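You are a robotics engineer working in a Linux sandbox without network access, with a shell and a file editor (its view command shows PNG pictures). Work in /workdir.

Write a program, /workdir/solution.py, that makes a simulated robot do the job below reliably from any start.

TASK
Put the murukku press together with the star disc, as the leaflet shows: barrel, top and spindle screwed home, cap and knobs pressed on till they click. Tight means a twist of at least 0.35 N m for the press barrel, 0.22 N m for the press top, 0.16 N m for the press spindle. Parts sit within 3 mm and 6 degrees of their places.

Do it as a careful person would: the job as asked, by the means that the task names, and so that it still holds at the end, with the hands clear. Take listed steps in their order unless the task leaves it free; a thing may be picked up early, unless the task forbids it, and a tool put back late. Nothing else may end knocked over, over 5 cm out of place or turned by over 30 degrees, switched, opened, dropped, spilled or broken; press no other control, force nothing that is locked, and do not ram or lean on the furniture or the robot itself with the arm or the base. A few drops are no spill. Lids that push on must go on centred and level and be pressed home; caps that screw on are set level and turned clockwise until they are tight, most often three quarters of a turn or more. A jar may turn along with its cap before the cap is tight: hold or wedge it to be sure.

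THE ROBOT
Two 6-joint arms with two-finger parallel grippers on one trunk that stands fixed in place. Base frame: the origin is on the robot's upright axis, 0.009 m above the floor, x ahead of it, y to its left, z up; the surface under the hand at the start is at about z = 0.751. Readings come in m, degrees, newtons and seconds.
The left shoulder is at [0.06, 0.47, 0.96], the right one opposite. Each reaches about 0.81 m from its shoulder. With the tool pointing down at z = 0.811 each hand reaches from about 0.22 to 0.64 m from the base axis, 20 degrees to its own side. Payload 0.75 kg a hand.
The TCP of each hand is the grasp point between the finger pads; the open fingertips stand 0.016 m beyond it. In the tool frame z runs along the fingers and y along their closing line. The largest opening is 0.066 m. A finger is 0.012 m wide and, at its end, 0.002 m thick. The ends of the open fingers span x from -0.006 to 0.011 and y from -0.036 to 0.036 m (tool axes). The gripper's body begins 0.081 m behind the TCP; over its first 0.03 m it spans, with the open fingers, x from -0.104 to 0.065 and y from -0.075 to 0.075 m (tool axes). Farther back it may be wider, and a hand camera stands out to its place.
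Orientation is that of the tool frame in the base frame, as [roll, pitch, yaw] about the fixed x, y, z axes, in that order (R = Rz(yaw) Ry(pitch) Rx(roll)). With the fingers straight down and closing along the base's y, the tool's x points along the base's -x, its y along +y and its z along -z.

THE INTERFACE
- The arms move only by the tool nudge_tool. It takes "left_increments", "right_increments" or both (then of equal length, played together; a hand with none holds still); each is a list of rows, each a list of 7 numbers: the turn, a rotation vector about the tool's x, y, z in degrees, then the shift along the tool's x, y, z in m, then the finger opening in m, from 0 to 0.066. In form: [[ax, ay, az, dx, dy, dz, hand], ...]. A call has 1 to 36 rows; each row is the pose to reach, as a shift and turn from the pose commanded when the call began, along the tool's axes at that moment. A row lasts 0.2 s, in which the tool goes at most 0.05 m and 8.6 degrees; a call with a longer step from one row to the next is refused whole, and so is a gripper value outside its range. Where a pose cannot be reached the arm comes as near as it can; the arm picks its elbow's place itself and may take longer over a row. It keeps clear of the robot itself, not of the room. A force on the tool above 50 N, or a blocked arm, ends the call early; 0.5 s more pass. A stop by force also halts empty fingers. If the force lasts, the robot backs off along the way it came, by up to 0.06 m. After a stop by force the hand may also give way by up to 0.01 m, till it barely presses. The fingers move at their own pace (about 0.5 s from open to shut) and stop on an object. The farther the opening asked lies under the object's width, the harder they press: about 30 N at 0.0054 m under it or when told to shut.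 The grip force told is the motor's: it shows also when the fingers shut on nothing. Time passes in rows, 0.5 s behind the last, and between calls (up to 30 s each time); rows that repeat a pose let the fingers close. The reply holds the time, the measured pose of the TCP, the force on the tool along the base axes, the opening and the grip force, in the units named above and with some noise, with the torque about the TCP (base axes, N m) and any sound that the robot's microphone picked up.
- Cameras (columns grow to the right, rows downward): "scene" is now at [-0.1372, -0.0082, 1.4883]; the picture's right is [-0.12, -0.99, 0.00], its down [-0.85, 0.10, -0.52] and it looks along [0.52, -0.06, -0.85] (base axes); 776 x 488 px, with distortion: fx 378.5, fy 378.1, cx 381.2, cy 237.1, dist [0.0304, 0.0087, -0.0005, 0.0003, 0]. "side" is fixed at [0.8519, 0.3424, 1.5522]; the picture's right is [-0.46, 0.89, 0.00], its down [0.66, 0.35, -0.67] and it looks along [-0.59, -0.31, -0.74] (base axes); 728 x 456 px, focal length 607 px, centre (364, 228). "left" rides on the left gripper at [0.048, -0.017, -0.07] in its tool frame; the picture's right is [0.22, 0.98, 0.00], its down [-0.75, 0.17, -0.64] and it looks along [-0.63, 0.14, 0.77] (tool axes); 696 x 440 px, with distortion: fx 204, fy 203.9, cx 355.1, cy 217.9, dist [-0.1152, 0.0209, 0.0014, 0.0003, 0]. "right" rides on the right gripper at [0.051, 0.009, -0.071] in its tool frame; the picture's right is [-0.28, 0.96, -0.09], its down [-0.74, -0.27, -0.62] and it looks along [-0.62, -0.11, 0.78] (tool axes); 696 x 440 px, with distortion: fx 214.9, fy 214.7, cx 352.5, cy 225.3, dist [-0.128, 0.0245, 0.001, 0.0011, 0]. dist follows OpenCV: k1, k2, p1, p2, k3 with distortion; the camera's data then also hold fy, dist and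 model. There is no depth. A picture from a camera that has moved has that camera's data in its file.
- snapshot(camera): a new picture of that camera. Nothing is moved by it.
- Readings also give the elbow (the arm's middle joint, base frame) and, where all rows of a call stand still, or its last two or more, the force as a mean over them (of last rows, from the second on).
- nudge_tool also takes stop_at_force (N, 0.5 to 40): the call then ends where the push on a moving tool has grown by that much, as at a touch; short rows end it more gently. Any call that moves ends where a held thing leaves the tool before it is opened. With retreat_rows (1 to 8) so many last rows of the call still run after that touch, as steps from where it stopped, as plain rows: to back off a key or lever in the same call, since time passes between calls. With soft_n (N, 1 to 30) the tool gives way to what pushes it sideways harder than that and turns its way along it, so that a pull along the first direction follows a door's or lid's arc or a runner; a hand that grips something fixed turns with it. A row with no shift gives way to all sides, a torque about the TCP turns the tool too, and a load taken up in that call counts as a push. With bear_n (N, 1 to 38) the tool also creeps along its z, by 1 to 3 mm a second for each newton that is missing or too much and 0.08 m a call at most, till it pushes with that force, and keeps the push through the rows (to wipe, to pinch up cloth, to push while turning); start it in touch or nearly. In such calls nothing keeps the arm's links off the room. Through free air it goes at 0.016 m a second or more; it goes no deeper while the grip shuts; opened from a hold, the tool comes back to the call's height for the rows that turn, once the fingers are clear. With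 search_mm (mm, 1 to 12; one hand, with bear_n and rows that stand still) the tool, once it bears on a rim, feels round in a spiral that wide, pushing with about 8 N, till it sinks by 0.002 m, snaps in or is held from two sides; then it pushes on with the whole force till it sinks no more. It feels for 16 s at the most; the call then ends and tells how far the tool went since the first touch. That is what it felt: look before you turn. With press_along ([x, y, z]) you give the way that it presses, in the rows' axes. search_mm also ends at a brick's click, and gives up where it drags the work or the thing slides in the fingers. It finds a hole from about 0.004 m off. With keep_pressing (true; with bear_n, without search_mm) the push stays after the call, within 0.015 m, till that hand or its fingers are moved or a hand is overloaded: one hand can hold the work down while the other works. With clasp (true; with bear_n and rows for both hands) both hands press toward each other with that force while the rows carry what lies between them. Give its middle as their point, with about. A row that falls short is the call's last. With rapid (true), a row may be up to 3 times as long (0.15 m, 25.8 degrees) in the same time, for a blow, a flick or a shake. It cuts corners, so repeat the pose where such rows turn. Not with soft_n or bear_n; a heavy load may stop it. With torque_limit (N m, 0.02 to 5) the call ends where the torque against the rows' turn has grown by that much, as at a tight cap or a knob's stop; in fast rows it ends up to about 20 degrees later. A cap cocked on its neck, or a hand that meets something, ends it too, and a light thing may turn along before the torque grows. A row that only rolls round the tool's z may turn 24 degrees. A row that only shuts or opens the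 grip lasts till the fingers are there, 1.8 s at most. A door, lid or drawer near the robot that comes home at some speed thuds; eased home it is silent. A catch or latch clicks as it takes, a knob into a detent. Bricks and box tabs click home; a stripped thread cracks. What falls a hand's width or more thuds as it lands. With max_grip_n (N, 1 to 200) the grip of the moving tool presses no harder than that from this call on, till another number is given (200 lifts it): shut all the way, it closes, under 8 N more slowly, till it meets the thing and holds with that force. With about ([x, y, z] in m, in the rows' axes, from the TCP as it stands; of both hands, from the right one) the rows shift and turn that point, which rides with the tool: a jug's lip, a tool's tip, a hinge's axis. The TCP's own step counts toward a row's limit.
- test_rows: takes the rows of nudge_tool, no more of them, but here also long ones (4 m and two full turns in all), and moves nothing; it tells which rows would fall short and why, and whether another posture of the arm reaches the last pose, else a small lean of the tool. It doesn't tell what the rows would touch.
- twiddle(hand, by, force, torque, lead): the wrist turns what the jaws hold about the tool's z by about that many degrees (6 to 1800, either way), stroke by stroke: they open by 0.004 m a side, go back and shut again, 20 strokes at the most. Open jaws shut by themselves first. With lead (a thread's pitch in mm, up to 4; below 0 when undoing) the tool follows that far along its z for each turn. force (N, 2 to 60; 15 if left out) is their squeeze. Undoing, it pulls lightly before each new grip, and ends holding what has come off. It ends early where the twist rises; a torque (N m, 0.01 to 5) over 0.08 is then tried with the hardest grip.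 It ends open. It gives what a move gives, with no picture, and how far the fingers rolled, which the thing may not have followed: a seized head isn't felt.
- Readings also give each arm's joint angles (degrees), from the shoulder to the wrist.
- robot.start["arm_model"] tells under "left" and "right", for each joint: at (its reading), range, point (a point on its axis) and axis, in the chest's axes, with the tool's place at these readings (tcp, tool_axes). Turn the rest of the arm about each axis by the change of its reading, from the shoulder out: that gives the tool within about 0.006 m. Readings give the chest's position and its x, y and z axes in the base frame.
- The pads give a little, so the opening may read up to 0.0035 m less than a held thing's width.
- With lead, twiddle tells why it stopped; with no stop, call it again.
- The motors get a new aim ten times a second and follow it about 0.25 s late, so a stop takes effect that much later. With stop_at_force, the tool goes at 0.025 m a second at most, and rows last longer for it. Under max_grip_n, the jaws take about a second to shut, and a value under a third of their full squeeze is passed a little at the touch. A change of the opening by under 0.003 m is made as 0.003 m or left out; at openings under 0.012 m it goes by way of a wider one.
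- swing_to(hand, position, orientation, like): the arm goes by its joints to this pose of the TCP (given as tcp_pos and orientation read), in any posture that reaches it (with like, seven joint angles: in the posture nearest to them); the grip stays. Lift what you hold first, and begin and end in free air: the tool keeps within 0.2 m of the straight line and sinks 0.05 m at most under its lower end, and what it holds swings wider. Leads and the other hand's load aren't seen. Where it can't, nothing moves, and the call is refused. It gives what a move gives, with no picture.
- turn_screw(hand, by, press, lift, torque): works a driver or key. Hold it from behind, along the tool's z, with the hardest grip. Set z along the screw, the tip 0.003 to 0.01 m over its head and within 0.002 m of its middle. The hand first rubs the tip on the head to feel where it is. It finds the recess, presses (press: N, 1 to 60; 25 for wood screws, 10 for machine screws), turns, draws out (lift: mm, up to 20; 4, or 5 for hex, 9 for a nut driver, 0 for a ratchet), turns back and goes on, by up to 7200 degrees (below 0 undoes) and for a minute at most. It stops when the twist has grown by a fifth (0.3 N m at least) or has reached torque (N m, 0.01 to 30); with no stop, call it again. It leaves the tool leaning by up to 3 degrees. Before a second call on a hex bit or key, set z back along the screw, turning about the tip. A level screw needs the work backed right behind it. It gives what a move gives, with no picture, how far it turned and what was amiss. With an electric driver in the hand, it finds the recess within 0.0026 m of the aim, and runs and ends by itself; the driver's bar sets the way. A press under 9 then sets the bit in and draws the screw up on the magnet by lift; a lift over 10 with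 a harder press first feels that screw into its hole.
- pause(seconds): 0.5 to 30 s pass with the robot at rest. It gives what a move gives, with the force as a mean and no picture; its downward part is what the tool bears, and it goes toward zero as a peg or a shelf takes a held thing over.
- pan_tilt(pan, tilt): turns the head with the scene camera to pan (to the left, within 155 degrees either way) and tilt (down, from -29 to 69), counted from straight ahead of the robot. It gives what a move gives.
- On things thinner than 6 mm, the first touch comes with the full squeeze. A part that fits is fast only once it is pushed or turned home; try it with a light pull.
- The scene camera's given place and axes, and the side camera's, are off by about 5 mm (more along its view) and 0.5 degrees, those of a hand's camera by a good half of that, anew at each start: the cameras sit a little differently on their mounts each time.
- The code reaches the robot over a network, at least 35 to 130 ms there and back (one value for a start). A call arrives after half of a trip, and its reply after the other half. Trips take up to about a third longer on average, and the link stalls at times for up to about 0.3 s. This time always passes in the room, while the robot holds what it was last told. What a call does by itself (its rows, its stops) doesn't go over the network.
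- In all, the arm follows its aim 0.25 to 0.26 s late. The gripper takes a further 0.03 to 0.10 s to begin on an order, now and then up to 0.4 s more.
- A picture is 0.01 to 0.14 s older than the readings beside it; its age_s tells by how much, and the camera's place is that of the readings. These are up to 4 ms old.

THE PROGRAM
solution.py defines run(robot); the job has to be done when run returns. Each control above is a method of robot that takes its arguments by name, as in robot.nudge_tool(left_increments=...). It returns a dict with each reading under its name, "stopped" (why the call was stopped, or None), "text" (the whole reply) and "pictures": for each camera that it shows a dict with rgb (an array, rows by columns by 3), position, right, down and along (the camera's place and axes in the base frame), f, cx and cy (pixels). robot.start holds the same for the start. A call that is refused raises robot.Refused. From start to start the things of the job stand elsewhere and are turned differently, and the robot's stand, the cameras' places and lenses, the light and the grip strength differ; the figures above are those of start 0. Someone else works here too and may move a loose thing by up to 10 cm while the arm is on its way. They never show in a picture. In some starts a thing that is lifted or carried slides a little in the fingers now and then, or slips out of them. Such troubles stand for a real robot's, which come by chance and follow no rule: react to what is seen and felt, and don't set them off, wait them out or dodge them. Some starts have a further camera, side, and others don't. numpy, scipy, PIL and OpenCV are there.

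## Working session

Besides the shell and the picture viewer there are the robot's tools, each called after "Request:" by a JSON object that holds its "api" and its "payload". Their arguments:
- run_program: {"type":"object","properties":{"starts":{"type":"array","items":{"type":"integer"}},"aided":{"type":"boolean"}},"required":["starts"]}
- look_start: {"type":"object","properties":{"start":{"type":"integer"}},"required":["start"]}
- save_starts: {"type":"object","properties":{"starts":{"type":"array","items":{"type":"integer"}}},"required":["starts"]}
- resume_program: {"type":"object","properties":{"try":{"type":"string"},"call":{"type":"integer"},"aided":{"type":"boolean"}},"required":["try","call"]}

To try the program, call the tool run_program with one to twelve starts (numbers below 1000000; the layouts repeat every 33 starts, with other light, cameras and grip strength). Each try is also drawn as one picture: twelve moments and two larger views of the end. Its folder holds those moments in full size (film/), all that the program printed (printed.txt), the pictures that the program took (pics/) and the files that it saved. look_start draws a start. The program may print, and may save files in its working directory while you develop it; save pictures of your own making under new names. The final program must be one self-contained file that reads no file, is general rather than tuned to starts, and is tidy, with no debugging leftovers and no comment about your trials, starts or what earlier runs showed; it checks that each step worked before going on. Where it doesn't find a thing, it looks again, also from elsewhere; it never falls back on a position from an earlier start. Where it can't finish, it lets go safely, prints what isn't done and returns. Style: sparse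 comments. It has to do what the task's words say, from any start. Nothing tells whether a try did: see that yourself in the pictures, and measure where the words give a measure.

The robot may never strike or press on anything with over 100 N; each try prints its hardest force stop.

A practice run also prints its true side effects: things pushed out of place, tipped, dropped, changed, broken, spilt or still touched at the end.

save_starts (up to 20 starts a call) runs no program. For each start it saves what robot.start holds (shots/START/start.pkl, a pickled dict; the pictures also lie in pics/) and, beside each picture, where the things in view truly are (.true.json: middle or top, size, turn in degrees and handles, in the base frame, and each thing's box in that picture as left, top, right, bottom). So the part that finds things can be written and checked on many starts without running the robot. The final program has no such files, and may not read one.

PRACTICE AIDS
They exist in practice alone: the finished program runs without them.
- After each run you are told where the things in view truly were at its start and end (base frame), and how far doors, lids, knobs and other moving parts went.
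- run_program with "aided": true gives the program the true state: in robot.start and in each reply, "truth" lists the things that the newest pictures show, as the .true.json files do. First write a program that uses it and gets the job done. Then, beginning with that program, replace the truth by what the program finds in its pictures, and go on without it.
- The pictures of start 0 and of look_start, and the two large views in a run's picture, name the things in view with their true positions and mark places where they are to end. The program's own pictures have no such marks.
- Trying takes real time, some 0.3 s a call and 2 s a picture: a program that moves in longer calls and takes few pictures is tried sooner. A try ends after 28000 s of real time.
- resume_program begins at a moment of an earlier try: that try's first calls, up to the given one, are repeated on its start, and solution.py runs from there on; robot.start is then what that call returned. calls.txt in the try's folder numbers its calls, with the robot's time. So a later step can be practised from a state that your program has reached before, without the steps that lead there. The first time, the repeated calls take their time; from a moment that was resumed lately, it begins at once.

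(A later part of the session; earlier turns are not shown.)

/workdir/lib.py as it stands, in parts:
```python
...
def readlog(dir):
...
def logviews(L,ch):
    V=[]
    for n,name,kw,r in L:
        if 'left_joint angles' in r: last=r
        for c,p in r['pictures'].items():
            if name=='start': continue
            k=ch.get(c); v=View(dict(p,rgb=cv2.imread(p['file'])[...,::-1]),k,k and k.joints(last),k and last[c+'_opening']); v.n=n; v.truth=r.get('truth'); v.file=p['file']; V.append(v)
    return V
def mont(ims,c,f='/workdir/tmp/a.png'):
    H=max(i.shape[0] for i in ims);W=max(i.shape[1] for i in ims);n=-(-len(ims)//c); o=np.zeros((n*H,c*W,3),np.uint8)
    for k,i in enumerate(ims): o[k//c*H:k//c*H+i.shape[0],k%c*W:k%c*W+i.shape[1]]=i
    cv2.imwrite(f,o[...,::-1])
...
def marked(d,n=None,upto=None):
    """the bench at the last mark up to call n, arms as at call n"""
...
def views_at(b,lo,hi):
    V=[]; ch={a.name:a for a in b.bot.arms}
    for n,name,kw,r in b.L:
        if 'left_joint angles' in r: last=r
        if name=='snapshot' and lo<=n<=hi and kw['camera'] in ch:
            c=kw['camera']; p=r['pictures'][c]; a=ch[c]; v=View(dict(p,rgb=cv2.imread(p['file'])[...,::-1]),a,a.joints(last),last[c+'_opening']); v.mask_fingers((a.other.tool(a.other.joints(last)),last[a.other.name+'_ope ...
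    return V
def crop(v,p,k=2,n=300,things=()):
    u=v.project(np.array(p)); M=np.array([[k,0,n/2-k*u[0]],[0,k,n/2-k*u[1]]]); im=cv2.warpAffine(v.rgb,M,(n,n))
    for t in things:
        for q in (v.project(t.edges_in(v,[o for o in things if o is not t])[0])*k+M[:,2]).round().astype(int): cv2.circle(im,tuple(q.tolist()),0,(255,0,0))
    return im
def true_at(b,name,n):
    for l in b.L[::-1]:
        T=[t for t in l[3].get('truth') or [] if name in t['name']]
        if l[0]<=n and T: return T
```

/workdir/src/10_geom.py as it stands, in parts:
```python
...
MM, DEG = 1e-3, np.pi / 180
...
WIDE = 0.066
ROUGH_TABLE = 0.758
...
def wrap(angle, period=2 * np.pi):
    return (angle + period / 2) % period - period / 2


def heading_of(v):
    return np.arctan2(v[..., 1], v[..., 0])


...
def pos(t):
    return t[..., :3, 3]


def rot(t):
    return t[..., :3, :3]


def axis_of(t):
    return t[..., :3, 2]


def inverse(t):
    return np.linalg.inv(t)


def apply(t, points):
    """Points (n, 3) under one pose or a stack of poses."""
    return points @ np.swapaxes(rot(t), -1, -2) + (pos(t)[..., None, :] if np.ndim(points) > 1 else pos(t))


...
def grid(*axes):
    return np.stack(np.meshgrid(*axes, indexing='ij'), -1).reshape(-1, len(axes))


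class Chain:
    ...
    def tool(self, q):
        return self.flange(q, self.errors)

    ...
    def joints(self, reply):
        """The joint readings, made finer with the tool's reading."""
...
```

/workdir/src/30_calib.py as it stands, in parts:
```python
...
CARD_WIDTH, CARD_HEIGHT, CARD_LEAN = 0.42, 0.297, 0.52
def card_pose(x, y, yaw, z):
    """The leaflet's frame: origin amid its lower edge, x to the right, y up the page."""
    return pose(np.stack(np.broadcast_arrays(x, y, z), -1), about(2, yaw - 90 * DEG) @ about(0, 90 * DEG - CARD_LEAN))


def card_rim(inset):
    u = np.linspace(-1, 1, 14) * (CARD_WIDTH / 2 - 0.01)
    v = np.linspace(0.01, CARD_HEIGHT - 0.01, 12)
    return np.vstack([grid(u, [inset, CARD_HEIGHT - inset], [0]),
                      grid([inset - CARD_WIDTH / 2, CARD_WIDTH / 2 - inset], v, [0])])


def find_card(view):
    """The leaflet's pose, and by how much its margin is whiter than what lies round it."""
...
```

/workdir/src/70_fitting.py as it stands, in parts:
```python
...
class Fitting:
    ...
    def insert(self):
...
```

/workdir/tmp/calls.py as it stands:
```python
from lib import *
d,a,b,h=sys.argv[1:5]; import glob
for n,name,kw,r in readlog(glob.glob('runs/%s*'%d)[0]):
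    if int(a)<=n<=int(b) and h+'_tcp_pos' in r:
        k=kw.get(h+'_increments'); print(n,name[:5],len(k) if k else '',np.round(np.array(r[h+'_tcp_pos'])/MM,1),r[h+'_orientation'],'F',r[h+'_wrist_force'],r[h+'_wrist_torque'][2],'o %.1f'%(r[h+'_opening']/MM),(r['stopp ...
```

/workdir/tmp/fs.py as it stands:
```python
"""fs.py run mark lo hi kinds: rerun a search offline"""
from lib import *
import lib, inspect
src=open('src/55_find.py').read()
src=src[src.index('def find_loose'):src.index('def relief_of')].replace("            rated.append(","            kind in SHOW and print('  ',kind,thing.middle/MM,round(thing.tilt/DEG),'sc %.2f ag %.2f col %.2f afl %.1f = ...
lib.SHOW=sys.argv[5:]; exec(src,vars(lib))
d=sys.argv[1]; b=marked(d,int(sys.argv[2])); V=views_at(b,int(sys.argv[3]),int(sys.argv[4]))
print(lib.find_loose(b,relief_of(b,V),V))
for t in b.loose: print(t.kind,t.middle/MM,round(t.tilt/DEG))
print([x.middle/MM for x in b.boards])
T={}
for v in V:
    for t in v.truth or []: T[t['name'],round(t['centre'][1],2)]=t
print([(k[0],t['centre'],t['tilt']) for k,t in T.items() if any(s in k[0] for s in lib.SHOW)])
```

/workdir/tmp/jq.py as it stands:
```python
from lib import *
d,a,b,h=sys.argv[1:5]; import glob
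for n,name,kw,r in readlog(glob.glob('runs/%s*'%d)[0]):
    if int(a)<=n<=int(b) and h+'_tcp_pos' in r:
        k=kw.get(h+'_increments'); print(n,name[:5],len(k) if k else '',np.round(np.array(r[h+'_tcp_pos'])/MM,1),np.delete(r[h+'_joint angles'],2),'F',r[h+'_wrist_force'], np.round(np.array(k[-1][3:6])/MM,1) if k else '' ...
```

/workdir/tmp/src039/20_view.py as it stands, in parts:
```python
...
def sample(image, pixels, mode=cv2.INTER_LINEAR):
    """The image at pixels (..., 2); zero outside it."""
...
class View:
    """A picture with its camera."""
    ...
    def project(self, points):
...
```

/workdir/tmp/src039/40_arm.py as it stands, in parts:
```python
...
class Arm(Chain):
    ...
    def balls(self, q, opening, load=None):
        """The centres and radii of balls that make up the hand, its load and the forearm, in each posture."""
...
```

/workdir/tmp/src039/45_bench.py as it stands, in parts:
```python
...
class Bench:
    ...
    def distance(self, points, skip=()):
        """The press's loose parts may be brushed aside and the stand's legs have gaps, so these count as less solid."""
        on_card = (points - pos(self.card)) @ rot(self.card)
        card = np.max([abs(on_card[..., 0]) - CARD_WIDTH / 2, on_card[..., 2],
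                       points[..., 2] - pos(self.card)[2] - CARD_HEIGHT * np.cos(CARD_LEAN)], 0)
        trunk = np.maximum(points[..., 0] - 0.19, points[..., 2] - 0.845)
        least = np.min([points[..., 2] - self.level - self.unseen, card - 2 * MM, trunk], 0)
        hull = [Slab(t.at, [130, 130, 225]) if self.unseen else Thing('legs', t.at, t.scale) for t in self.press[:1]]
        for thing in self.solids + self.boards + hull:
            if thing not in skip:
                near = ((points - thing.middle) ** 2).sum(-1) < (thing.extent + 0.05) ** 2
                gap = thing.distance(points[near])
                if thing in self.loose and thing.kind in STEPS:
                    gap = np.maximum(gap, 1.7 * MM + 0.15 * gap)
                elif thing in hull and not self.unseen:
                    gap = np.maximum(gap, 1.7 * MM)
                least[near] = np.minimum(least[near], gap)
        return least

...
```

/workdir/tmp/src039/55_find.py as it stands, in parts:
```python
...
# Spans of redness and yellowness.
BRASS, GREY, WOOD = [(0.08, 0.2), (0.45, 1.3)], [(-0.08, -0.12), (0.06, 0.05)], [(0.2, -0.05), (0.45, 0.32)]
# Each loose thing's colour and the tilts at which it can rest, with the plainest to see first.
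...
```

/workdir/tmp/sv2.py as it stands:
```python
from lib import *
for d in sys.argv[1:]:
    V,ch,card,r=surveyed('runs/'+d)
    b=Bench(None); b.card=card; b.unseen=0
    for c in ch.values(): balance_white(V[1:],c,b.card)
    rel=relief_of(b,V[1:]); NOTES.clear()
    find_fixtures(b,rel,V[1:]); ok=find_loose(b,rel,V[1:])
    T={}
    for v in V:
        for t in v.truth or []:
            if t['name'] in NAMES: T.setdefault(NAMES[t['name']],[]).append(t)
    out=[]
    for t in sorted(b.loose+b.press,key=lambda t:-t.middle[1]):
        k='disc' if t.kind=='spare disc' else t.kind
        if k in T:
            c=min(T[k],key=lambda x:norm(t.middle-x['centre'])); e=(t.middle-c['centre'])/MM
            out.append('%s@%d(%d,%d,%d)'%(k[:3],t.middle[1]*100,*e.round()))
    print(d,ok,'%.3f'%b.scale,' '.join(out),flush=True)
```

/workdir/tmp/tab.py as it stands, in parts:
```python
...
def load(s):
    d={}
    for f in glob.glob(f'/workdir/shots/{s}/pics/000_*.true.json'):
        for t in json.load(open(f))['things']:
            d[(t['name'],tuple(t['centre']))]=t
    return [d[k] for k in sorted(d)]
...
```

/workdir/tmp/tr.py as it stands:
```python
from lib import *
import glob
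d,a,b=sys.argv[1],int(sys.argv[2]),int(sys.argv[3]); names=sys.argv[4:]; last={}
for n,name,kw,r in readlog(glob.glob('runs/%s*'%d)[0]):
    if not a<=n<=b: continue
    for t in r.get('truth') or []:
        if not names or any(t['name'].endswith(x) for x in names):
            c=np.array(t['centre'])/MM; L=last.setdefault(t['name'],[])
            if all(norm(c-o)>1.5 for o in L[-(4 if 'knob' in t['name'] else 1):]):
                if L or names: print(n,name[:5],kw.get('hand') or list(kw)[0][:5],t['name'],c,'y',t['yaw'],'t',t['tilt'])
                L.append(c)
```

```bash
cd /workdir && ./py tmp/tr.py 039_start15 1 92 | head; cat tmp/cal3.py; ./py tmp/cal3.py 039_start15
```

```text
1 swing left wooden knob [ 337. -544.  775.] y -125.0 t 90
76 swing right murukku leaflet [619. -53. 897.] y -90.0 t 0
from lib import *
import lib
src=open('src/30_calib.py').read().replace("    for i, chain in enumerate(chains):\n        chain.errors","    DBG[:]=[x/np.r_[spread[:34],jitter.ravel()],seen_by,norm(miss),point,points]\n    for i, chain in enumerate(chains):\n        chain.errors")
lib.DBG=DBG=[]; exec(src,vars(lib))
np.set_printoptions(precision=1)
for d in sys.argv[1:]:
    L=readlog('runs/'+d); st=L[0][3]; ch={n:Chain(st,n) for n in('left','right')}
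    V=logviews(L[:93],ch)[:29]; card=find_card(V[0])[0]; r=lib.calibrate(V,list(ch.values()),card)
    x,sb,miss,point,P=DBG; print(d,'card',np.round(pos(card),3),len(r[0]),len(r[1])); print(x[:14],x[14:28],x[28:34]); print('view dev',norm(x[34:].reshape(-1,6)))
    print('seen',np.bincount(sb)); print('fit ',r[2]); print('med',np.array([np.median(miss[sb==k]) for k in range(29)])*1e3)
039_start15 card [ 0.6 -0.   0.8] 521 147
[ 0.7  0.4  0.7 -0.5 -0.5 -0.4  0.4 -0.2 -0.2 -1.2 -0.5 -0.4 -0.1  0.3] [-0.9  0.3  0.3  0.4 -0.6 -0.3 -0.2 -0.5 -0.6 -0.1  0.1 -0.2  0.  -0.1] [ 1.7 -0.3 -1.8  0.   0.1 -0.2]
view dev [ 0.1  2.1  0.6  1.2  1.2  0.8  1.3  1.8  0.9  1.4  1.   0.4  1.6  0.8  0.7  0.6  0.5  0.5  0.8  0.6  0.4  0.7  0.9  0.5 35.3 41.1 44.7 45.1 32. ]
seen [235 348  80 113 362 212 425 454 239 324 285 358 309 329 303 129  62 138  37  36  74 128  42 189 171 252 143 232 312]
fit  [228 314  65  93 332 195 384 419 214 292 260 326 265 294 282 125  58 132  36  33  67 120  40 178 144 233 136 220 284]
med [0.6 0.7 1.1 1.  0.6 0.7 0.8 0.6 0.7 0.7 0.7 0.7 0.9 0.8 0.6 0.6 0.6 0.4 0.5 0.8 0.8 0.6 0.5 0.6 0.7 0.5 0.7 0.6 0.5]
```

```bash
cd /workdir && ./py tmp/tr.py 039_start15 1 92 leaflet; ./py tmp/calls.py 039_start15 68 80 right | cut -c1-130;  cat > tmp/c15.py <<'E'
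from lib import *
b=marked('039_start15',200); L=b.L
V=logviews(L[:12],{}); v=[v for v in V if 'scene' in v.file][0]
card=find_card(v)[0]; print(pos(card),heading_of(axis_of(card))/DEG,pos(b.card),heading_of(axis_of(b.card))/DEG)
print([t for t in v.truth if 'leaflet' in t['name']])
a=b.bot.arms[1]; print(a.errors[:6]/DEG,a.errors[6:9]/MM)
Q=[(l[0],a.joints(l[3])) for l in L[60:82] if l[1]=='swing_to']
E=a.errors.copy()
for (n,p),(m,q) in zip(Q,Q[1:]):
    o=[]
    for e,c in((E,b.card),(0*E,card)):
        a.errors=e; P,r=a.balls(np.linspace(p,q,20),WIDE); u=(P-pos(c))@rot(c)
        d=np.max([abs(u[...,0])-.21,u[...,2],P[...,2]-pos(c)[2]-CARD_HEIGHT*np.cos(CARD_LEAN)],0)-r
        i,j=np.unravel_index(d.argmin(),d.shape); o+=[round(d.min()/MM),i,apply(inverse(a.tool(np.linspace(p,q,20)[i])),P[i,j])/MM]
    print(n,m,*o)
E
./py tmp/c15.py; for s in 3 8 10 12 13 14 18 19 37 40 49; do ./py tmp/tr.py 039_start$s 1 2200 leaflet | tail -n +2 | head -2; done
```

```text
1 swing left murukku leaflet [617. -51. 897.] y -91.0 t 0
76 swing right murukku leaflet [619. -53. 897.] y -90.0 t 0
68 pause  [ 605.6 -373.6  971.7] [162.2, -3.9, 171.8] F [-15.3, -1.1, -3.6] 0.1 o 65.9  
70 swing  [ 511.8 -447.   956.8] [162.9, -13.4, -105.5] F [16.5, 1.6, -0.3] -0.04 o 65.9  
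71 pause  [ 511.  -447.5  957.2] [162.8, -13.5, -105.3] F [12.4, 1.4, -0.2] -0.01 o 65.9  
73 swing  [ 521.2 -266.2  959.5] [156.0, -7.3, -132.9] F [-21.4, -6.1, -5.7] -0.05 o 65.9  
74 pause  [ 521.4 -265.5  960. ] [156.0, -7.2, -133.0] F [-21.6, -6.7, -5.7] -0.11 o 65.9  
76 swing  [ 584.2 -177.9 1004.6] [152.3, -24.7, 131.9] F [20.2, 6.3, 4.0] 0.13 o 65.9  
77 swing  [ 583.8 -177.3  944.2] [152.3, -24.7, 131.6] F [3.6, 1.0, 3.9] 0.15 o 65.9  
78 pause  [ 583.6 -177.3  940.8] [152.6, -24.9, 131.4] F [-5.5, -1.5, 0.4] -0.1 o 65.9  
80 swing  [ 516.1 -166.7  935.2] [167.7, -2.9, 179.6] F [-1.5, -1.5, -5.3] -0.08 o 65.9  
[ 0.56 -0.04  0.76] 179.50039483325588 [ 0.52 -0.04  0.76] 179.09353525295575
[]
[-0.56 -0.03  0.09  1.3  -1.67 -0.43] [-3.02  0.18 -6.39]
61 64 107 15 [-101.1  -11.1 -104.9] 122 8 [-101.1  -11.1 -104.9]
64 67 74 19 [ 21.8  64.8 -92.2] 76 19 [-21.8  64.8 -92.2]
67 70 65 17 [-101.1   11.1 -128.1] 73 14 [-101.1   11.1 -104.9]
70 73 17 19 [-101.1  -11.1 -104.9] 55 19 [-101.1  -11.1 -104.9]
73 76 5 3 [-101.1  -11.1 -104.9] 33 8 [-101.1  -11.1 -104.9]
76 77 5 19 [-2.3 35.  16. ] 32 15 [-101.1   11.1 -104.9]
77 80 -4 7 [-101.1   11.1 -104.9] 27 1 [-101.1   11.1 -104.9]
743 nudge right murukku leaflet [656. -32. 887.] y -99.0 t 0
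758 nudge right murukku leaflet [658. -32. 887.] y -99.0 t 0
1043 swing right murukku leaflet [688.  12. 897.] y -82.0 t 0
```

```bash
cd /workdir && cat > tmp/fc.py <<'E'
from lib import *
import glob
ims=[]; seen=set()
for d in sorted(glob.glob('runs/0[23]*_start*'),reverse=True):
    s=int(d.split('start')[1]); F=sorted(glob.glob(d+'/pics/*_scene.png'))
    if s in seen or len(F)<2 or not os.path.exists(d+'/log.pkl'): continue
    f=open(d+'/log.pkl','rb'); L=[pickle.load(f) for _ in range(8)]
    l=[l for l in L if l[1]=='snapshot' and 'scene' in l[3]['pictures']]
    if not l: continue
    seen.add(s); v=View(dict(l[0][3]['pictures']['scene'],rgb=cv2.imread(F[1])[...,::-1]))
    card,c=find_card(v); T=[t for x in L for t in x[3].get('truth') or [] if 'leaflet' in t['name']]
    if not T: continue
    e=(apply(card,[0,CARD_HEIGHT/2,0])-T[0]['centre'])/MM; print(s,e.round(),round(c),round(wrap(heading_of(axis_of(card))+np.pi/2-T[0]['yaw']*DEG,np.pi)/DEG),end=' | ')
    if str(s) in sys.argv[1:]:
        im=v.rgb.copy(); cv2.polylines(im,[np.int32(v.project(apply(card,np.array([[-.21,0,0],[.21,0,0],[.21,.297,0],[-.21,.297,0]]))))],True,(255,0,0)); ims.append(im[40:340,200:600])
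if ims: mont(ims,2)
E
./py tmp/fc.py 15 19
```

```text
8 [-34.   9.   2.] 50 0 | 49 [  1.   7. -14.] 29 2 | 40 [-24.   1.   1.] 31 4 | 37 [-27.  -0. -10.] 45 0 | 3 [-15.  -0. -12.] 40 1 | 19 [-18.  -2.  -4.] 47 0 | 18 [-6. -8. -8.] 30 1 | 15 [ 18.   8. -10.] 27 1 | 14 [-19.   5.  -0.] 45 -1 | 13 [-32.  -3.  -0.] 49 0 | 12 [-31.   3. -14.] 26 1 | 10 [ -8. -15. -11.] 37 0 | 9 [-14.   1.   1.] 36 0 | 7 [-34. -16.   1.] 48 0 | 5 [ -0.  14. -13.] 37 0 | 4 [ 15.  10. -10.] 28 1 | 2 [-18.   1. -12.] 34 2 | 11 [-29. -17.   1.] 29 3 | 6 [-16.   6.  -0.] 39 0 | 16 [-10.  -2. -14.] 42 -1 | 17 [-24.  -2. -15.] 28 -2 | 0 [-10.  -6.   3.] 43 0 | 1 [-13.   7.  -3.] 36 0 | 
```

View /workdir/tmp/a.png

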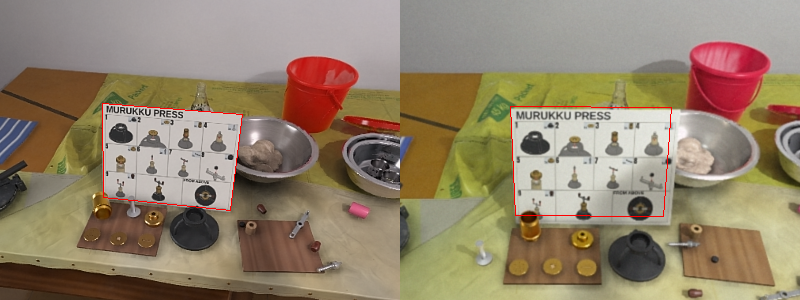

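```bash
cd /workdir && cat > tmp/e2.py <<'E'
from tmp.ed import *
fun('30','find_card','''def find_card(view):
    """The leaflet's pose, and by how much its margin is whiter than what lies round it."""
    white = view.rgb.min(2).astype(np.float32)
    face = grid(np.linspace(-0.19, 0.19, 7), np.linspace(0.02, 0.27, 5), [0])
    tries = grid(np.arange(0.36, 0.8, 0.012), np.arange(-0.4, 0.5, 0.012), np.arange(-24, 25, 3) * DEG,
                 ROUGH_TABLE + np.array([-0.012, 0.012]))
    for step in (0.012, 0.008, 0.005, 0.002):
        t = card_pose(*tries.T)
        inner, outer, paper = (np.vstack([sample(white, view.project(apply(some, p))) for some in np.array_split(t, 50)])
                               for p in (card_rim(max(step, 0.004)), card_rim(-max(step, 0.004)), face))
        contrast = np.clip(inner - outer, -30, 50).mean(1)
        best = np.argmax(contrast + 0.2 * paper.mean(1) - 0.3 * outer.mean(1))
        tries = tries[best] + grid(*[np.arange(-4, 5)] * 4) * np.array([0.4, 0.4, 2, 0.4]) * step
    return t[best], contrast[best]
''')
E
PYTHONPATH=. python tmp/e2.py; grep -n ROUGH_TABLE src/*.py | head -3; python - <<'E'
import sys; sys.path.insert(0,'/workdir')
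from tmp.tab import load
print([t['size'] for s in range(6) for t in load(s) if 'leaflet' in t['name']])
E
./py tmp/fc.py 15 4
```

```text
src/10_geom.py:19:ROUGH_TABLE = 0.758
src/30_calib.py:25:                 ROUGH_TABLE + np.array([-0.012, 0.012]))
src/30_calib.py:152:    on_table = plane_tracks(views, pose([pos(card)[0] - 0.28, -0.62, ROUGH_TABLE + 0.005]), (0.54, 1.2), 1.3 * MM, 3 * MM)
[[0.42, 0.193, 0.265], [0.42, 0.193, 0.265], [0.42, 0.193, 0.265], [0.42, 0.193, 0.265], [0.42, 0.193, 0.265], [0.42, 0.193, 0.265]]
8 [-36.   9.   5.] 49 0 | 49 [-33.  -2.   4.] 46 0 | 40 [-29.   0.  24.] 49 1 | 37 [-35.   1.  -5.] 46 0 | 3 [-32.   1.  -1.] 50 0 | 19 [-26.  -1.   3.] 47 0 | 18 [-19.  -6.  13.] 49 0 | 15 [-38.   3.  18.] 44 0 | 14 [-29.   6.   9.] 49 -1 | 13 [-29.  -3.  -2.] 49 0 | 12 [-28.   4.  12.] 46 0 | 10 [-35. -21.   7.] 49 1 | 9 [-32.  -3.  17.] 49 0 | 7 [-39. -16.   5.] 48 0 | 5 [-21.  11.   4.] 46 1 | 4 [-41.  -4.  21.] 49 0 | 2 [-28.   2.  13.] 50 0 | 11 [-35. -18.  21.] 49 1 | 6 [-33.   3.  15.] 46 -1 | 16 [-30.  -3.   1.] 47 0 | 17 [-35.  -3.  17.] 46 -1 | 0 [-23.  -7.  12.] 47 1 | 1 [-33.   2.  14.] 50 0 | 
```

```bash
cd /workdir && cat > tmp/e3.py <<'E'
from tmp.ed import *
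sub('30',"""        best = np.argmax(contrast + 0.2 * paper.mean(1) - 0.3 * outer.mean(1))
        tries = tries[best] + grid(*[np.arange(-4, 5)] * 4) * np.array([0.4, 0.4, 2, 0.4]) * step
    return t[best], contrast[best]""","""        best = tries[np.argmax(contrast + 0.2 * paper.mean(1) - 0.3 * outer.mean(1))]
        tries = best + grid(*[np.arange(-4, 5)] * 4) * np.array([0.4, 0.4, 2, 0.4]) * step
    return card_pose(*best[:3], ROUGH_TABLE), contrast.max()""")
sub('45',"points[..., 2] - pos(self.card)[2] - CARD_HEIGHT * np.cos(CARD_LEAN)], 0)","points[..., 2] - self.level - CARD_HEIGHT * np.cos(CARD_LEAN) - 0.012], 0)")
sub('55',"[(0.2, -0.05), (0.45, 0.32)]","[(0.28, -0.05), (0.47, 0.3)]")
E
PYTHONPATH=. python tmp/e3.py; rm runs/039_start{15,49}/cal.pkl; ./py tmp/sv2.py 039_start15 039_start49; ./show 039_start15 'watch\|down\|   press\|settled\|twist\|load\|stroke\|push' | cut -c1-150 | head -30
```

```text
039_start15 False 0.951 pis@22(1,-1,-1) dis@13(1,-1,-3) bar@11(1,-1,-2) dis@5(1,-1,-3) top@-2(1,0,-3) dis@-2(1,0,-1) sta@-15(-2,3,-2) kno@-27(3,5,1) spi@-27(-4,3,-2) han@-47(1,0,-2) kno@-54(1,-1,-1)
039_start49 True 1.040 bar@31(1,-1,-4) dis@23(1,-1,-4) pis@15(2,-1,-3) dis@15(2,-1,-4) top@9(1,-1,-4) dis@7(0,-2,-6) sta@-4(2,-1,-5) cap@-7(1,-1,-4) kno@-18(2,-1,-5) spi@-27(0,-1,-5) han@-27(0,-2,-6) kno@-40(1,-1,-5)
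## /workdir/runs/039_start15/out.txt
fits [234 321 64 95 335 198 387 426 209 293 259 328 266 302 281 125 56 130 31 35 65 110 38 167 124 234 133 214 285]
bottle cap 0.361
knob 0.313
spindle 0.382
FOUND False 92
handle 0.524
knob 0.546
spindle 0.419
FOUND True 169
MARK survey 170 clock 214 real 329 cpu 47 mem 323
==== disc
 grasp 2.55 right (1.2 47.5 3.5) 10 False
 likeliest 0 0.783 0.783 0.785 [-3.3 2.9 0.2]
 grasp 2.4 right (1.2 47.5 3.5) 10 False
 likeliest 0 0.769 0.769 0.766 [-0.2 -0. 0.2]
 likeliest 0 0.764 0.764 0.764 [ 0.1 -0.1 -0.2]
 at [-0.3 -0.2 -0.2]
 grip -43.2
 grasp 2.39 right (1.2 47.5 3.5) 10 False
 likeliest 0 0.153 0.153 0.15 [-7.9 5.7 -0.1]
handle 0.547
spindle 0.464
FOUND True 269
TROUBLE 269 no hand can take hold of it T [-34 187 -27] y56 t0 S [ 409 -154] y-87
handle 0.543
spindle 0.352
FOUND True 349
TROUBLE 349 no hand can take hold of it T [-34 187 -27] y56 t0 S [ 409 -154] y-87
TROUBLE 355 it is not to be seen T [-34 187 -27] y56 t0 S [ 409 -154] y-87
```

```bash
cd /workdir && ./show 039_start14 'watch\|down\|   press\|settled\|twist\|load\|stroke\|push' | cut -c1-130 | awk '/==== top/{f=1} /MARK top/{f=0} f' | head -40; ./show 039_start49 'down\|   press\|settled\|twist\|stroke\|push\|likel' | cut -c1-150 | awk '/==== handle/{f=1} /MARK handle/{f=0} f' | head -20; ./show 039_start40 'down\|   press\|settled\|twist\|stroke\|push\|likel' | cut -c1-170 | awk '/==== handle/{f=1} /MARK handle/{f=0} f' | head -24
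```

```text
==== top
 grasp 2.68 right (8 57.6 5) 130 True
 likeliest 1 0.229 0.281 0.281 [-0.2 0.1 -0. ]
 likeliest 0 0.277 0.277 0.278 [-0. -0.1 0.1]
 at [ 0.1 -0.2 0.5]
 grip -6.35
 grasp 2.68 right (8 57.6 5) 130 True
 likeliest 0 0.289 0.289 0.289 [0.1 1. 0.1]
 likeliest 0 0.294 0.294 0.292 [-0.1 0. 0.2]
 at [ 0.4 0.1 -0.9]
 grip -6.35
 grasp 2.65 right (8 57.6 5) 130 True
 likeliest 0 0.305 0.305 0.302 [0.2 0.6 0.2]
 likeliest 0 0.283 0.283 0.284 [ 0. 0.4 -0.2]
 at [-0.8 -0.1 -0.6]
 grip -6.15
 grasp 2.64 right (8 57.6 5) 130 True
 likeliest 0 0.291 0.291 0.292 [-0.9 0.6 0.1]
 likeliest 0 0.287 0.287 0.285 [-0.3 -0. 0.2]
 at [ 0.6 -0.3 -0.5]
 grip -6.35
 grasp 2.62 right (8 57.6 5) 130 True
 likeliest 0 0.29 0.29 0.29 [ 0.5 1.1 -0.1]
 likeliest 0 0.293 0.293 0.293 [ 0.1 0.1 -0.2]
 at [ 0.2 0.1 -0.1]
 grip -6.15
 grasp 2.63 right (8 57.6 5) 130 True
 likeliest 0 0.323 0.323 0.323 [-0.3 0.2 -0.1]
 likeliest 0 0.313 0.313 0.313 [-0.1 0.1 -0. ]
 at [-0.5 -0.4 -0.3]
 grip -6.35
 grasp 2.64 right (8 57.6 5) 130 True
 likeliest 0 0.315 0.315 0.315 [0.2 1.3 0. ]
 likeliest 0 0.298 0.298 0.299 [-0. 0. -0.]
 at [-0.2 -0.3 -0.1]
 grip -6.35
 grasp 2.64 right (8 57.6 5) 130 True
 likeliest 0 0.324 0.324 0.324 [ 0.3 1.9 -0.1]
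 likeliest 0 0.319 0.319 0.318 [-0.3 -0.4 0.2]
 at [ 0.6 -0. 0.5]
==== handle
 grasp 4.23 right (8.5 21.8 2) 40 False
 at [ 0.2 0.5 -0.1]
 grip 0.739
TROUBLE 875 stopped (right hand): the force on the tool passed its limit at 60 N (the readings are from after the stop); the commanded pose is now the
 grasp 1.28 right (7.5 21.8 3) 40 False
 at [0.2 0.2 0.7]
 grip 0.739
 watch left 0.13 22 -120 15 0.0192 1
 load 907 [ 0.8 0.5 19.5] 0.59 T [ 1 0 222] y-135 t1 S [538 -25] y-95
 load 910 [-0.1 0.8 2.7] 0.293 T [ 0 1 205] y-134 t0 S [538 -25] y-95
 load 924 [ 0.3 0.1 -10.8] 1.07 T [ 0 0 192] y-135 t1 S [538 -25] y-95
 INSPECT 930 0.457 9.82 1.19 0.534 T [ 0 0 191] y-135 t1 S [538 -25] y-95
 watch left 0.13 22 -60 15 0.0113 1
 INSPECT 946 0.207 0.24 0.73 0.49 T [ 0 0 182] y-159 t0 S [538 -25] y-95
==== handle
 grasp 0.409 right (7.5 21.8 3) 20 False
 at [-0.5 -0.6 0.3]
 grip 0.628
TROUBLE 568 stopped in row 9 (right hand): the held thing left the tool; the commanded pose is now the measured one T [ 13 -384 -26] y-83 t90 S [425 -34] y-169
handle 0.48
FOUND True 649
 grasp 3.43 right (18 6.8 3) 60 True
 at [0.6 0.6 1. ]
 grip -5.64
 grasp 3.48 right (18 6.8 3) 60 True
 at [-0. -0.2 -0.1]
 grip 0.265
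TROUBLE 671 stopped in row 5 (right hand): the held thing left the tool; the commanded pose is now the measured one T [ 9 -385 -26] y-86 t90 S [425 -34] y-169
FOUND True 754
 grasp 4.56 right (18 6.8 3) 60 True
 at [ 0.1 -0.5 -0.2]
 grip 1.16
 route -2.33
 grasp 0.851 right (7.5 21.8 3) 20 False
FOUND True 856
 grasp 2.08 right (7.5 21.8 3) 10 False
 at [-0.8 0.2 -0.6]
 grip 0.628
```

```bash
cd /workdir && ./show 039_start14 'watch\|down\|   press\|settled\|twist\|load\|stroke\|push' | cut -c1-130 | awk '/==== top/{f=1} /MARK top/{f=0} f' | tail -n +41 | head -24; grep MARK runs/039_start14/out.txt | head -5; ./py tmp/jq.py 039_start49 870 877 right; cat > tmp/c14.py <<'E'
from lib import *
import glob
m=sorted(int(f.split('_')[-1][:-4]) for f in glob.glob('runs/039_start14/mark_*.pkl'))[3]
b=marked('039_start14',m); ims=[]
t=[t for t in b.loose if t.kind=='top']; print(t[0].middle,t[0].tilt/DEG,true_at(b,'press top',m))
for v in views_at(b,m,m+12)[:2]: ims.append(crop(v,t[0].middle,1.3,330,t))
mont(ims,2)
E
./py tmp/c14.py; ./py tmp/tr.py 039_start14 1 400 "press top" | head
```

```text
 grip -6.35
TROUBLE 446 it could not be picked up T [ 77 122 -13] y32 t0 S [395 -89] y-87
 grasp 2.64 right (8 57.6 5) 130 True
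 likeliest 0 0.325 0.325 0.324 [-0. 0.5 0.2]
 likeliest 0 0.317 0.317 0.317 [-0.1 -0.1 0.2]
 at [0.5 0.3 0.1]
 grip -6.35
 grasp 2.62 right (8 57.6 5) 130 True
 likeliest 0 0.217 0.217 0.217 [ 0.5 -0.9 -0.3]
 likeliest 0 0.202 0.202 0.203 [-0.2 0.5 -0.1]
 at [-0.1 0.1 -0.4]
 grip -36.6
 grasp 2.63 right (8 57.6 5) 130 True
 likeliest 0 0.271 0.271 0.272 [-1.3 11. -0.1]
 grasp 2.66 right (8 57.6 5) 130 True
 likeliest 0 0.262 0.262 0.263 [-0.4 0.7 0.1]
 likeliest 0 0.237 0.237 0.237 [ 0.1 -0.2 -0.4]
 at [-0.3 0.8 0.3]
 grip -54.7
 grasp 2.69 right (8 57.6 5) 130 True
 likeliest 1 0.0518 0.147 0.147 [ 8.6 -18.4 0.1]
FOUND True 590
 grasp 0.388 left (27 26 4) 30 False
 likeliest 0 0.561 0.561 0.562 [-0.4 -0. 0.5]
MARK survey 92 clock 111 real 149 cpu 28 mem 325
MARK disc 122 clock 152 real 222 cpu 33 mem 325
MARK barrel 283 clock 386 real 601 cpu 53 mem 325
MARK piston 331 clock 445 real 698 cpu 60 mem 325
MARK top 705 clock 1062 real 1628 cpu 165 mem 325
871 nudge 5 [ 664.8 -272.6  798.3] [ 28.6  62.5  45.4 -41.   62.6 -88.3] F [-4.7, -2.0, 2.9] [-11.7   2.5  14.4]
872 nudge 2 [ 664.4 -272.5  791.2] [ 28.6  63.2  45.4 -41.3  62.1 -87.8] F [-3.6, -1.9, 2.9] [-3.8  0.9  4.6]
873 nudge 2 [ 664.9 -272.1  791.3] [ 28.6  63.2  45.4 -41.3  61.9 -87.6] F [-0.7, -0.4, 2.8] [ 0.  0. -0.]
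874 nudge 9 [ 662.7 -273.3  831.1] [ 28.6  59.   45.7 -39.7  65.3 -90.9] F [-2.0, -1.2, -8.1] [ 51.4 -10.7 -58.4]
875 swing  [ 611.4 -152.9  886. ] [  38.2   51.4   47.9  -30.9   63.9 -119.6] F [-9.2, -8.3, -4.6] 
876 nudge  [ 614.7 -157.4  887.4] [  37.9   51.4   47.8  -31.6   63.9 -118.9] F [-11.2, -8.6, -2.9] 
877 nudge  [ 614.7 -157.4  887.4] [  37.9   51.4   47.8  -31.6   63.9 -118.9] F [-11.6, -9.5, -3.1] 
[0.39 0.04 0.77] 180.0 [{'name': 'press top', 'centre': [0.472, 0.033, 0.778], 'size': [0.056, 0.056, 0.031], 'yaw': 32.0, 'tilt': 0, 'foot_top_z': [0.763, 0.794]}]
1 swing left press top [472.  33. 778.] y 32.0 t 0
```

```bash
cd /workdir && grep -n "FOUND" runs/039_start14/out.txt; ./py tmp/fs.py 039_start14 122 130 205 disc top | cut -c1-250;  ./py tmp/tr.py 039_start49 870 880 | head; cat > tmp/st.py <<'E'
from lib import *
import glob
for d in sorted(glob.glob('runs/%s*'%sys.argv[1])):
    if not os.path.exists(d+'/log.pkl'): continue
    for n,name,kw,r in readlog(d):
        if name=='swing_to' and r.get('stopped') and 'held thing' not in r['stopped']:
            h=kw['hand']; print(d[5:],n,h,r['stopped'].split('limit')[-1][:9],np.delete(last[h+'_joint angles'],2).round(),np.delete(r[h+'_joint angles'],2).round(),np.delete(kw['like'],2).round(),round(r['clock']-last['clock'],1))
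        if 'left_joint angles' in r: last=r
E
./py tmp/st.py 03[5-9]
```

```text
3:FOUND True 91
201:FOUND True 590
   disc [ 360.1  -217.8   761.42] 0 sc 0.26 ag 0.21 col 0.00 afl -10.5 => 0.37
   disc [ 357.36 -249.47  753.67] 0 sc 0.25 ag 0.16 col 0.00 afl -8.8 => 0.31
   disc [ 353.13 -244.24  770.38] 0 sc 0.23 ag 0.18 col 0.00 afl -2.5 => 0.31
False
barrel [ 353.35 -232.53  777.85] 92
bottle cap [ 275.52 -124.38  774.69] 92
[array([445.51, 102.8 , 756.68]), array([ 415.87, -316.22,  756.68])]
[('star disc', [0.397, -0.091, 0.818], 0), ('press top', [0.472, 0.033, 0.778], 0), ('ribbon disc', [0.383, 0.037, 0.774], 0), ('disc board', [0.442, 0.104, 0.763], 0), ('pinhole disc', [0.398, 0.182, 0.774], 0)]
870 snaps camer wooden knob [ 539. -402.  780.] y 29.0 t 82
873 nudge right cross handle [ 673. -274.  789.] y 137.0 t 0
874 nudge right cross handle [ 670. -276.  828.] y 137.0 t 1
875 swing right cross handle [ 620. -151.  881.] y 168.0 t 8
876 nudge left_ cross handle [ 623. -155.  883.] y 168.0 t 8
879 nudge right cross handle [ 626. -158.  884.] y 167.0 t 8
039_start37 191 left  at 50 N  [54. 58. 36.  0. 38.  5.] [54. 56. 37.  1. 48.  4.] [55. 32. 37.  1. 60.  4.] 1.5
039_start49 875 right  at 60 N  [ 29.  59.  46. -40.  65. -91.] [  38.   51.   48.  -31.   64. -120.] [  48.   30.   42.  -16.   68. -153.] 1.8
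```

```bash
cd /workdir && ./py tmp/fs.py 039_start14 92 0 92 disc top | cut -c1-250 | head -40; python - <<'E'
import pickle
S=pickle.load(open('/workdir/runs/039_start14/mark_92.pkl','rb'))
for t in S[7]: print(t[0],t[1][:3,3].round(3))
E
```

```text
   disc [389.63 110.96 772.07] 0 sc 0.73 ag 0.83 col 0.00 afl -0.8 => 1.27
   disc [402.24 180.81 772.13] 0 sc 0.70 ag 0.84 col 0.00 afl -0.8 => 1.26
   disc [387.17  38.78 772.15] 0 sc 0.38 ag 0.42 col 0.00 afl -0.7 => 0.65
   disc [390.87 112.02 759.38] 0 sc 0.34 ag 0.32 col 0.00 afl -8.5 => 0.52
   disc [472.68  31.42 770.07] 0 sc 0.32 ag 0.39 col 0.00 afl -2.8 => 0.58
   disc [401.24 183.88 756.05] 0 sc 0.30 ag 0.31 col 0.00 afl -7.6 => 0.49
   disc [485.69  33.84 769.12] 0 sc 0.28 ag 0.28 col 0.00 afl -3.8 => 0.45
   disc [397.17 121.89 760.71] 0 sc 0.27 ag 0.28 col 0.00 afl -9.8 => 0.44
   disc [486.66  23.3  759.14] 0 sc 0.25 ag 0.29 col 0.00 afl -8.3 => 0.44
   disc [ 422.63 -447.05  761.67] 0 sc 0.25 ag 0.24 col 0.00 afl -10.8 => 0.39
   disc [391.48  33.48 756.76] 0 sc 0.24 ag 0.27 col 0.00 afl -8.1 => 0.42
   disc [411.4  193.73 769.99] 0 sc 0.24 ag 0.21 col 0.00 afl -2.9 => 0.36
   disc [472.23  33.45 758.18] 0 sc 0.24 ag 0.33 col 0.00 afl -7.3 => 0.48
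   disc [395.53  48.74 760.9 ] 0 sc 0.24 ag 0.30 col 0.00 afl -10.0 => 0.44
   top [476.64  32.48 775.35] 0 sc 0.49 ag 0.57 col 0.00 afl -3.2 => 0.86
   top [474.69  32.99 762.72] 180 sc 0.29 ag 0.42 col 0.00 afl 1.4 => 0.60
   top [474.66  45.62 774.59] 180 sc 0.24 ag 0.24 col 0.00 afl -2.4 => 0.38
   top [389.42  38.88 774.7 ] 0 sc 0.23 ag 0.23 col 0.00 afl -2.5 => 0.37
   top [388.05  37.22 766.  ] 180 sc 0.22 ag 0.36 col 0.00 afl -1.8 => 0.49
True
disc [389.63 110.96 772.07] 0
spare disc [402.24 180.81 772.13] 0
spare disc [387.17  38.78 772.15] 0
top [476.64  32.48 775.35] 0
piston [476.53 112.18 797.33] 0
barrel [518.05 236.73 779.09] 93
holder [ 467.33 -247.88  774.89] 0
bottle cap [ 544.6  -607.72  772.37] 91
handle [ 349.04 -289.79  771.56] 1
cap [ 501.16 -255.33  767.12] 0
knob [ 415.23 -447.32  764.06] 90
knob [ 559.   -263.72  764.28] 89
spindle [ 391.77 -375.84  768.8 ] 81
[array([445.51, 102.8 , 756.68]), array([ 415.87, -316.22,  756.68])]
[('star disc', [0.385, 0.112, 0.774], 0), ('press top', [0.472, 0.033, 0.778], 0), ('pinhole disc', [0.398, 0.182, 0.774], 0), ('disc board', [0.442, 0.104, 0.763], 0), ('ribbon disc', [0.383, 0.037, 0.774], 0)]
spare disc [0.402 0.181 0.771]
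disc [0.39  0.111 0.771]
spare disc [0.472 0.031 0.769]
top [0.387 0.036 0.785]
piston [0.477 0.112 0.762]
barrel [0.49  0.26  0.781]
holder [ 0.467 -0.248  0.76 ]
bottle cap [ 0.52  -0.612  0.772]
handle [ 0.349 -0.29   0.76 ]
cap [ 0.501 -0.255  0.761]
knob [ 0.43  -0.447  0.764]
knob [ 0.555 -0.249  0.764]
spindle [ 0.429 -0.384  0.762]
```

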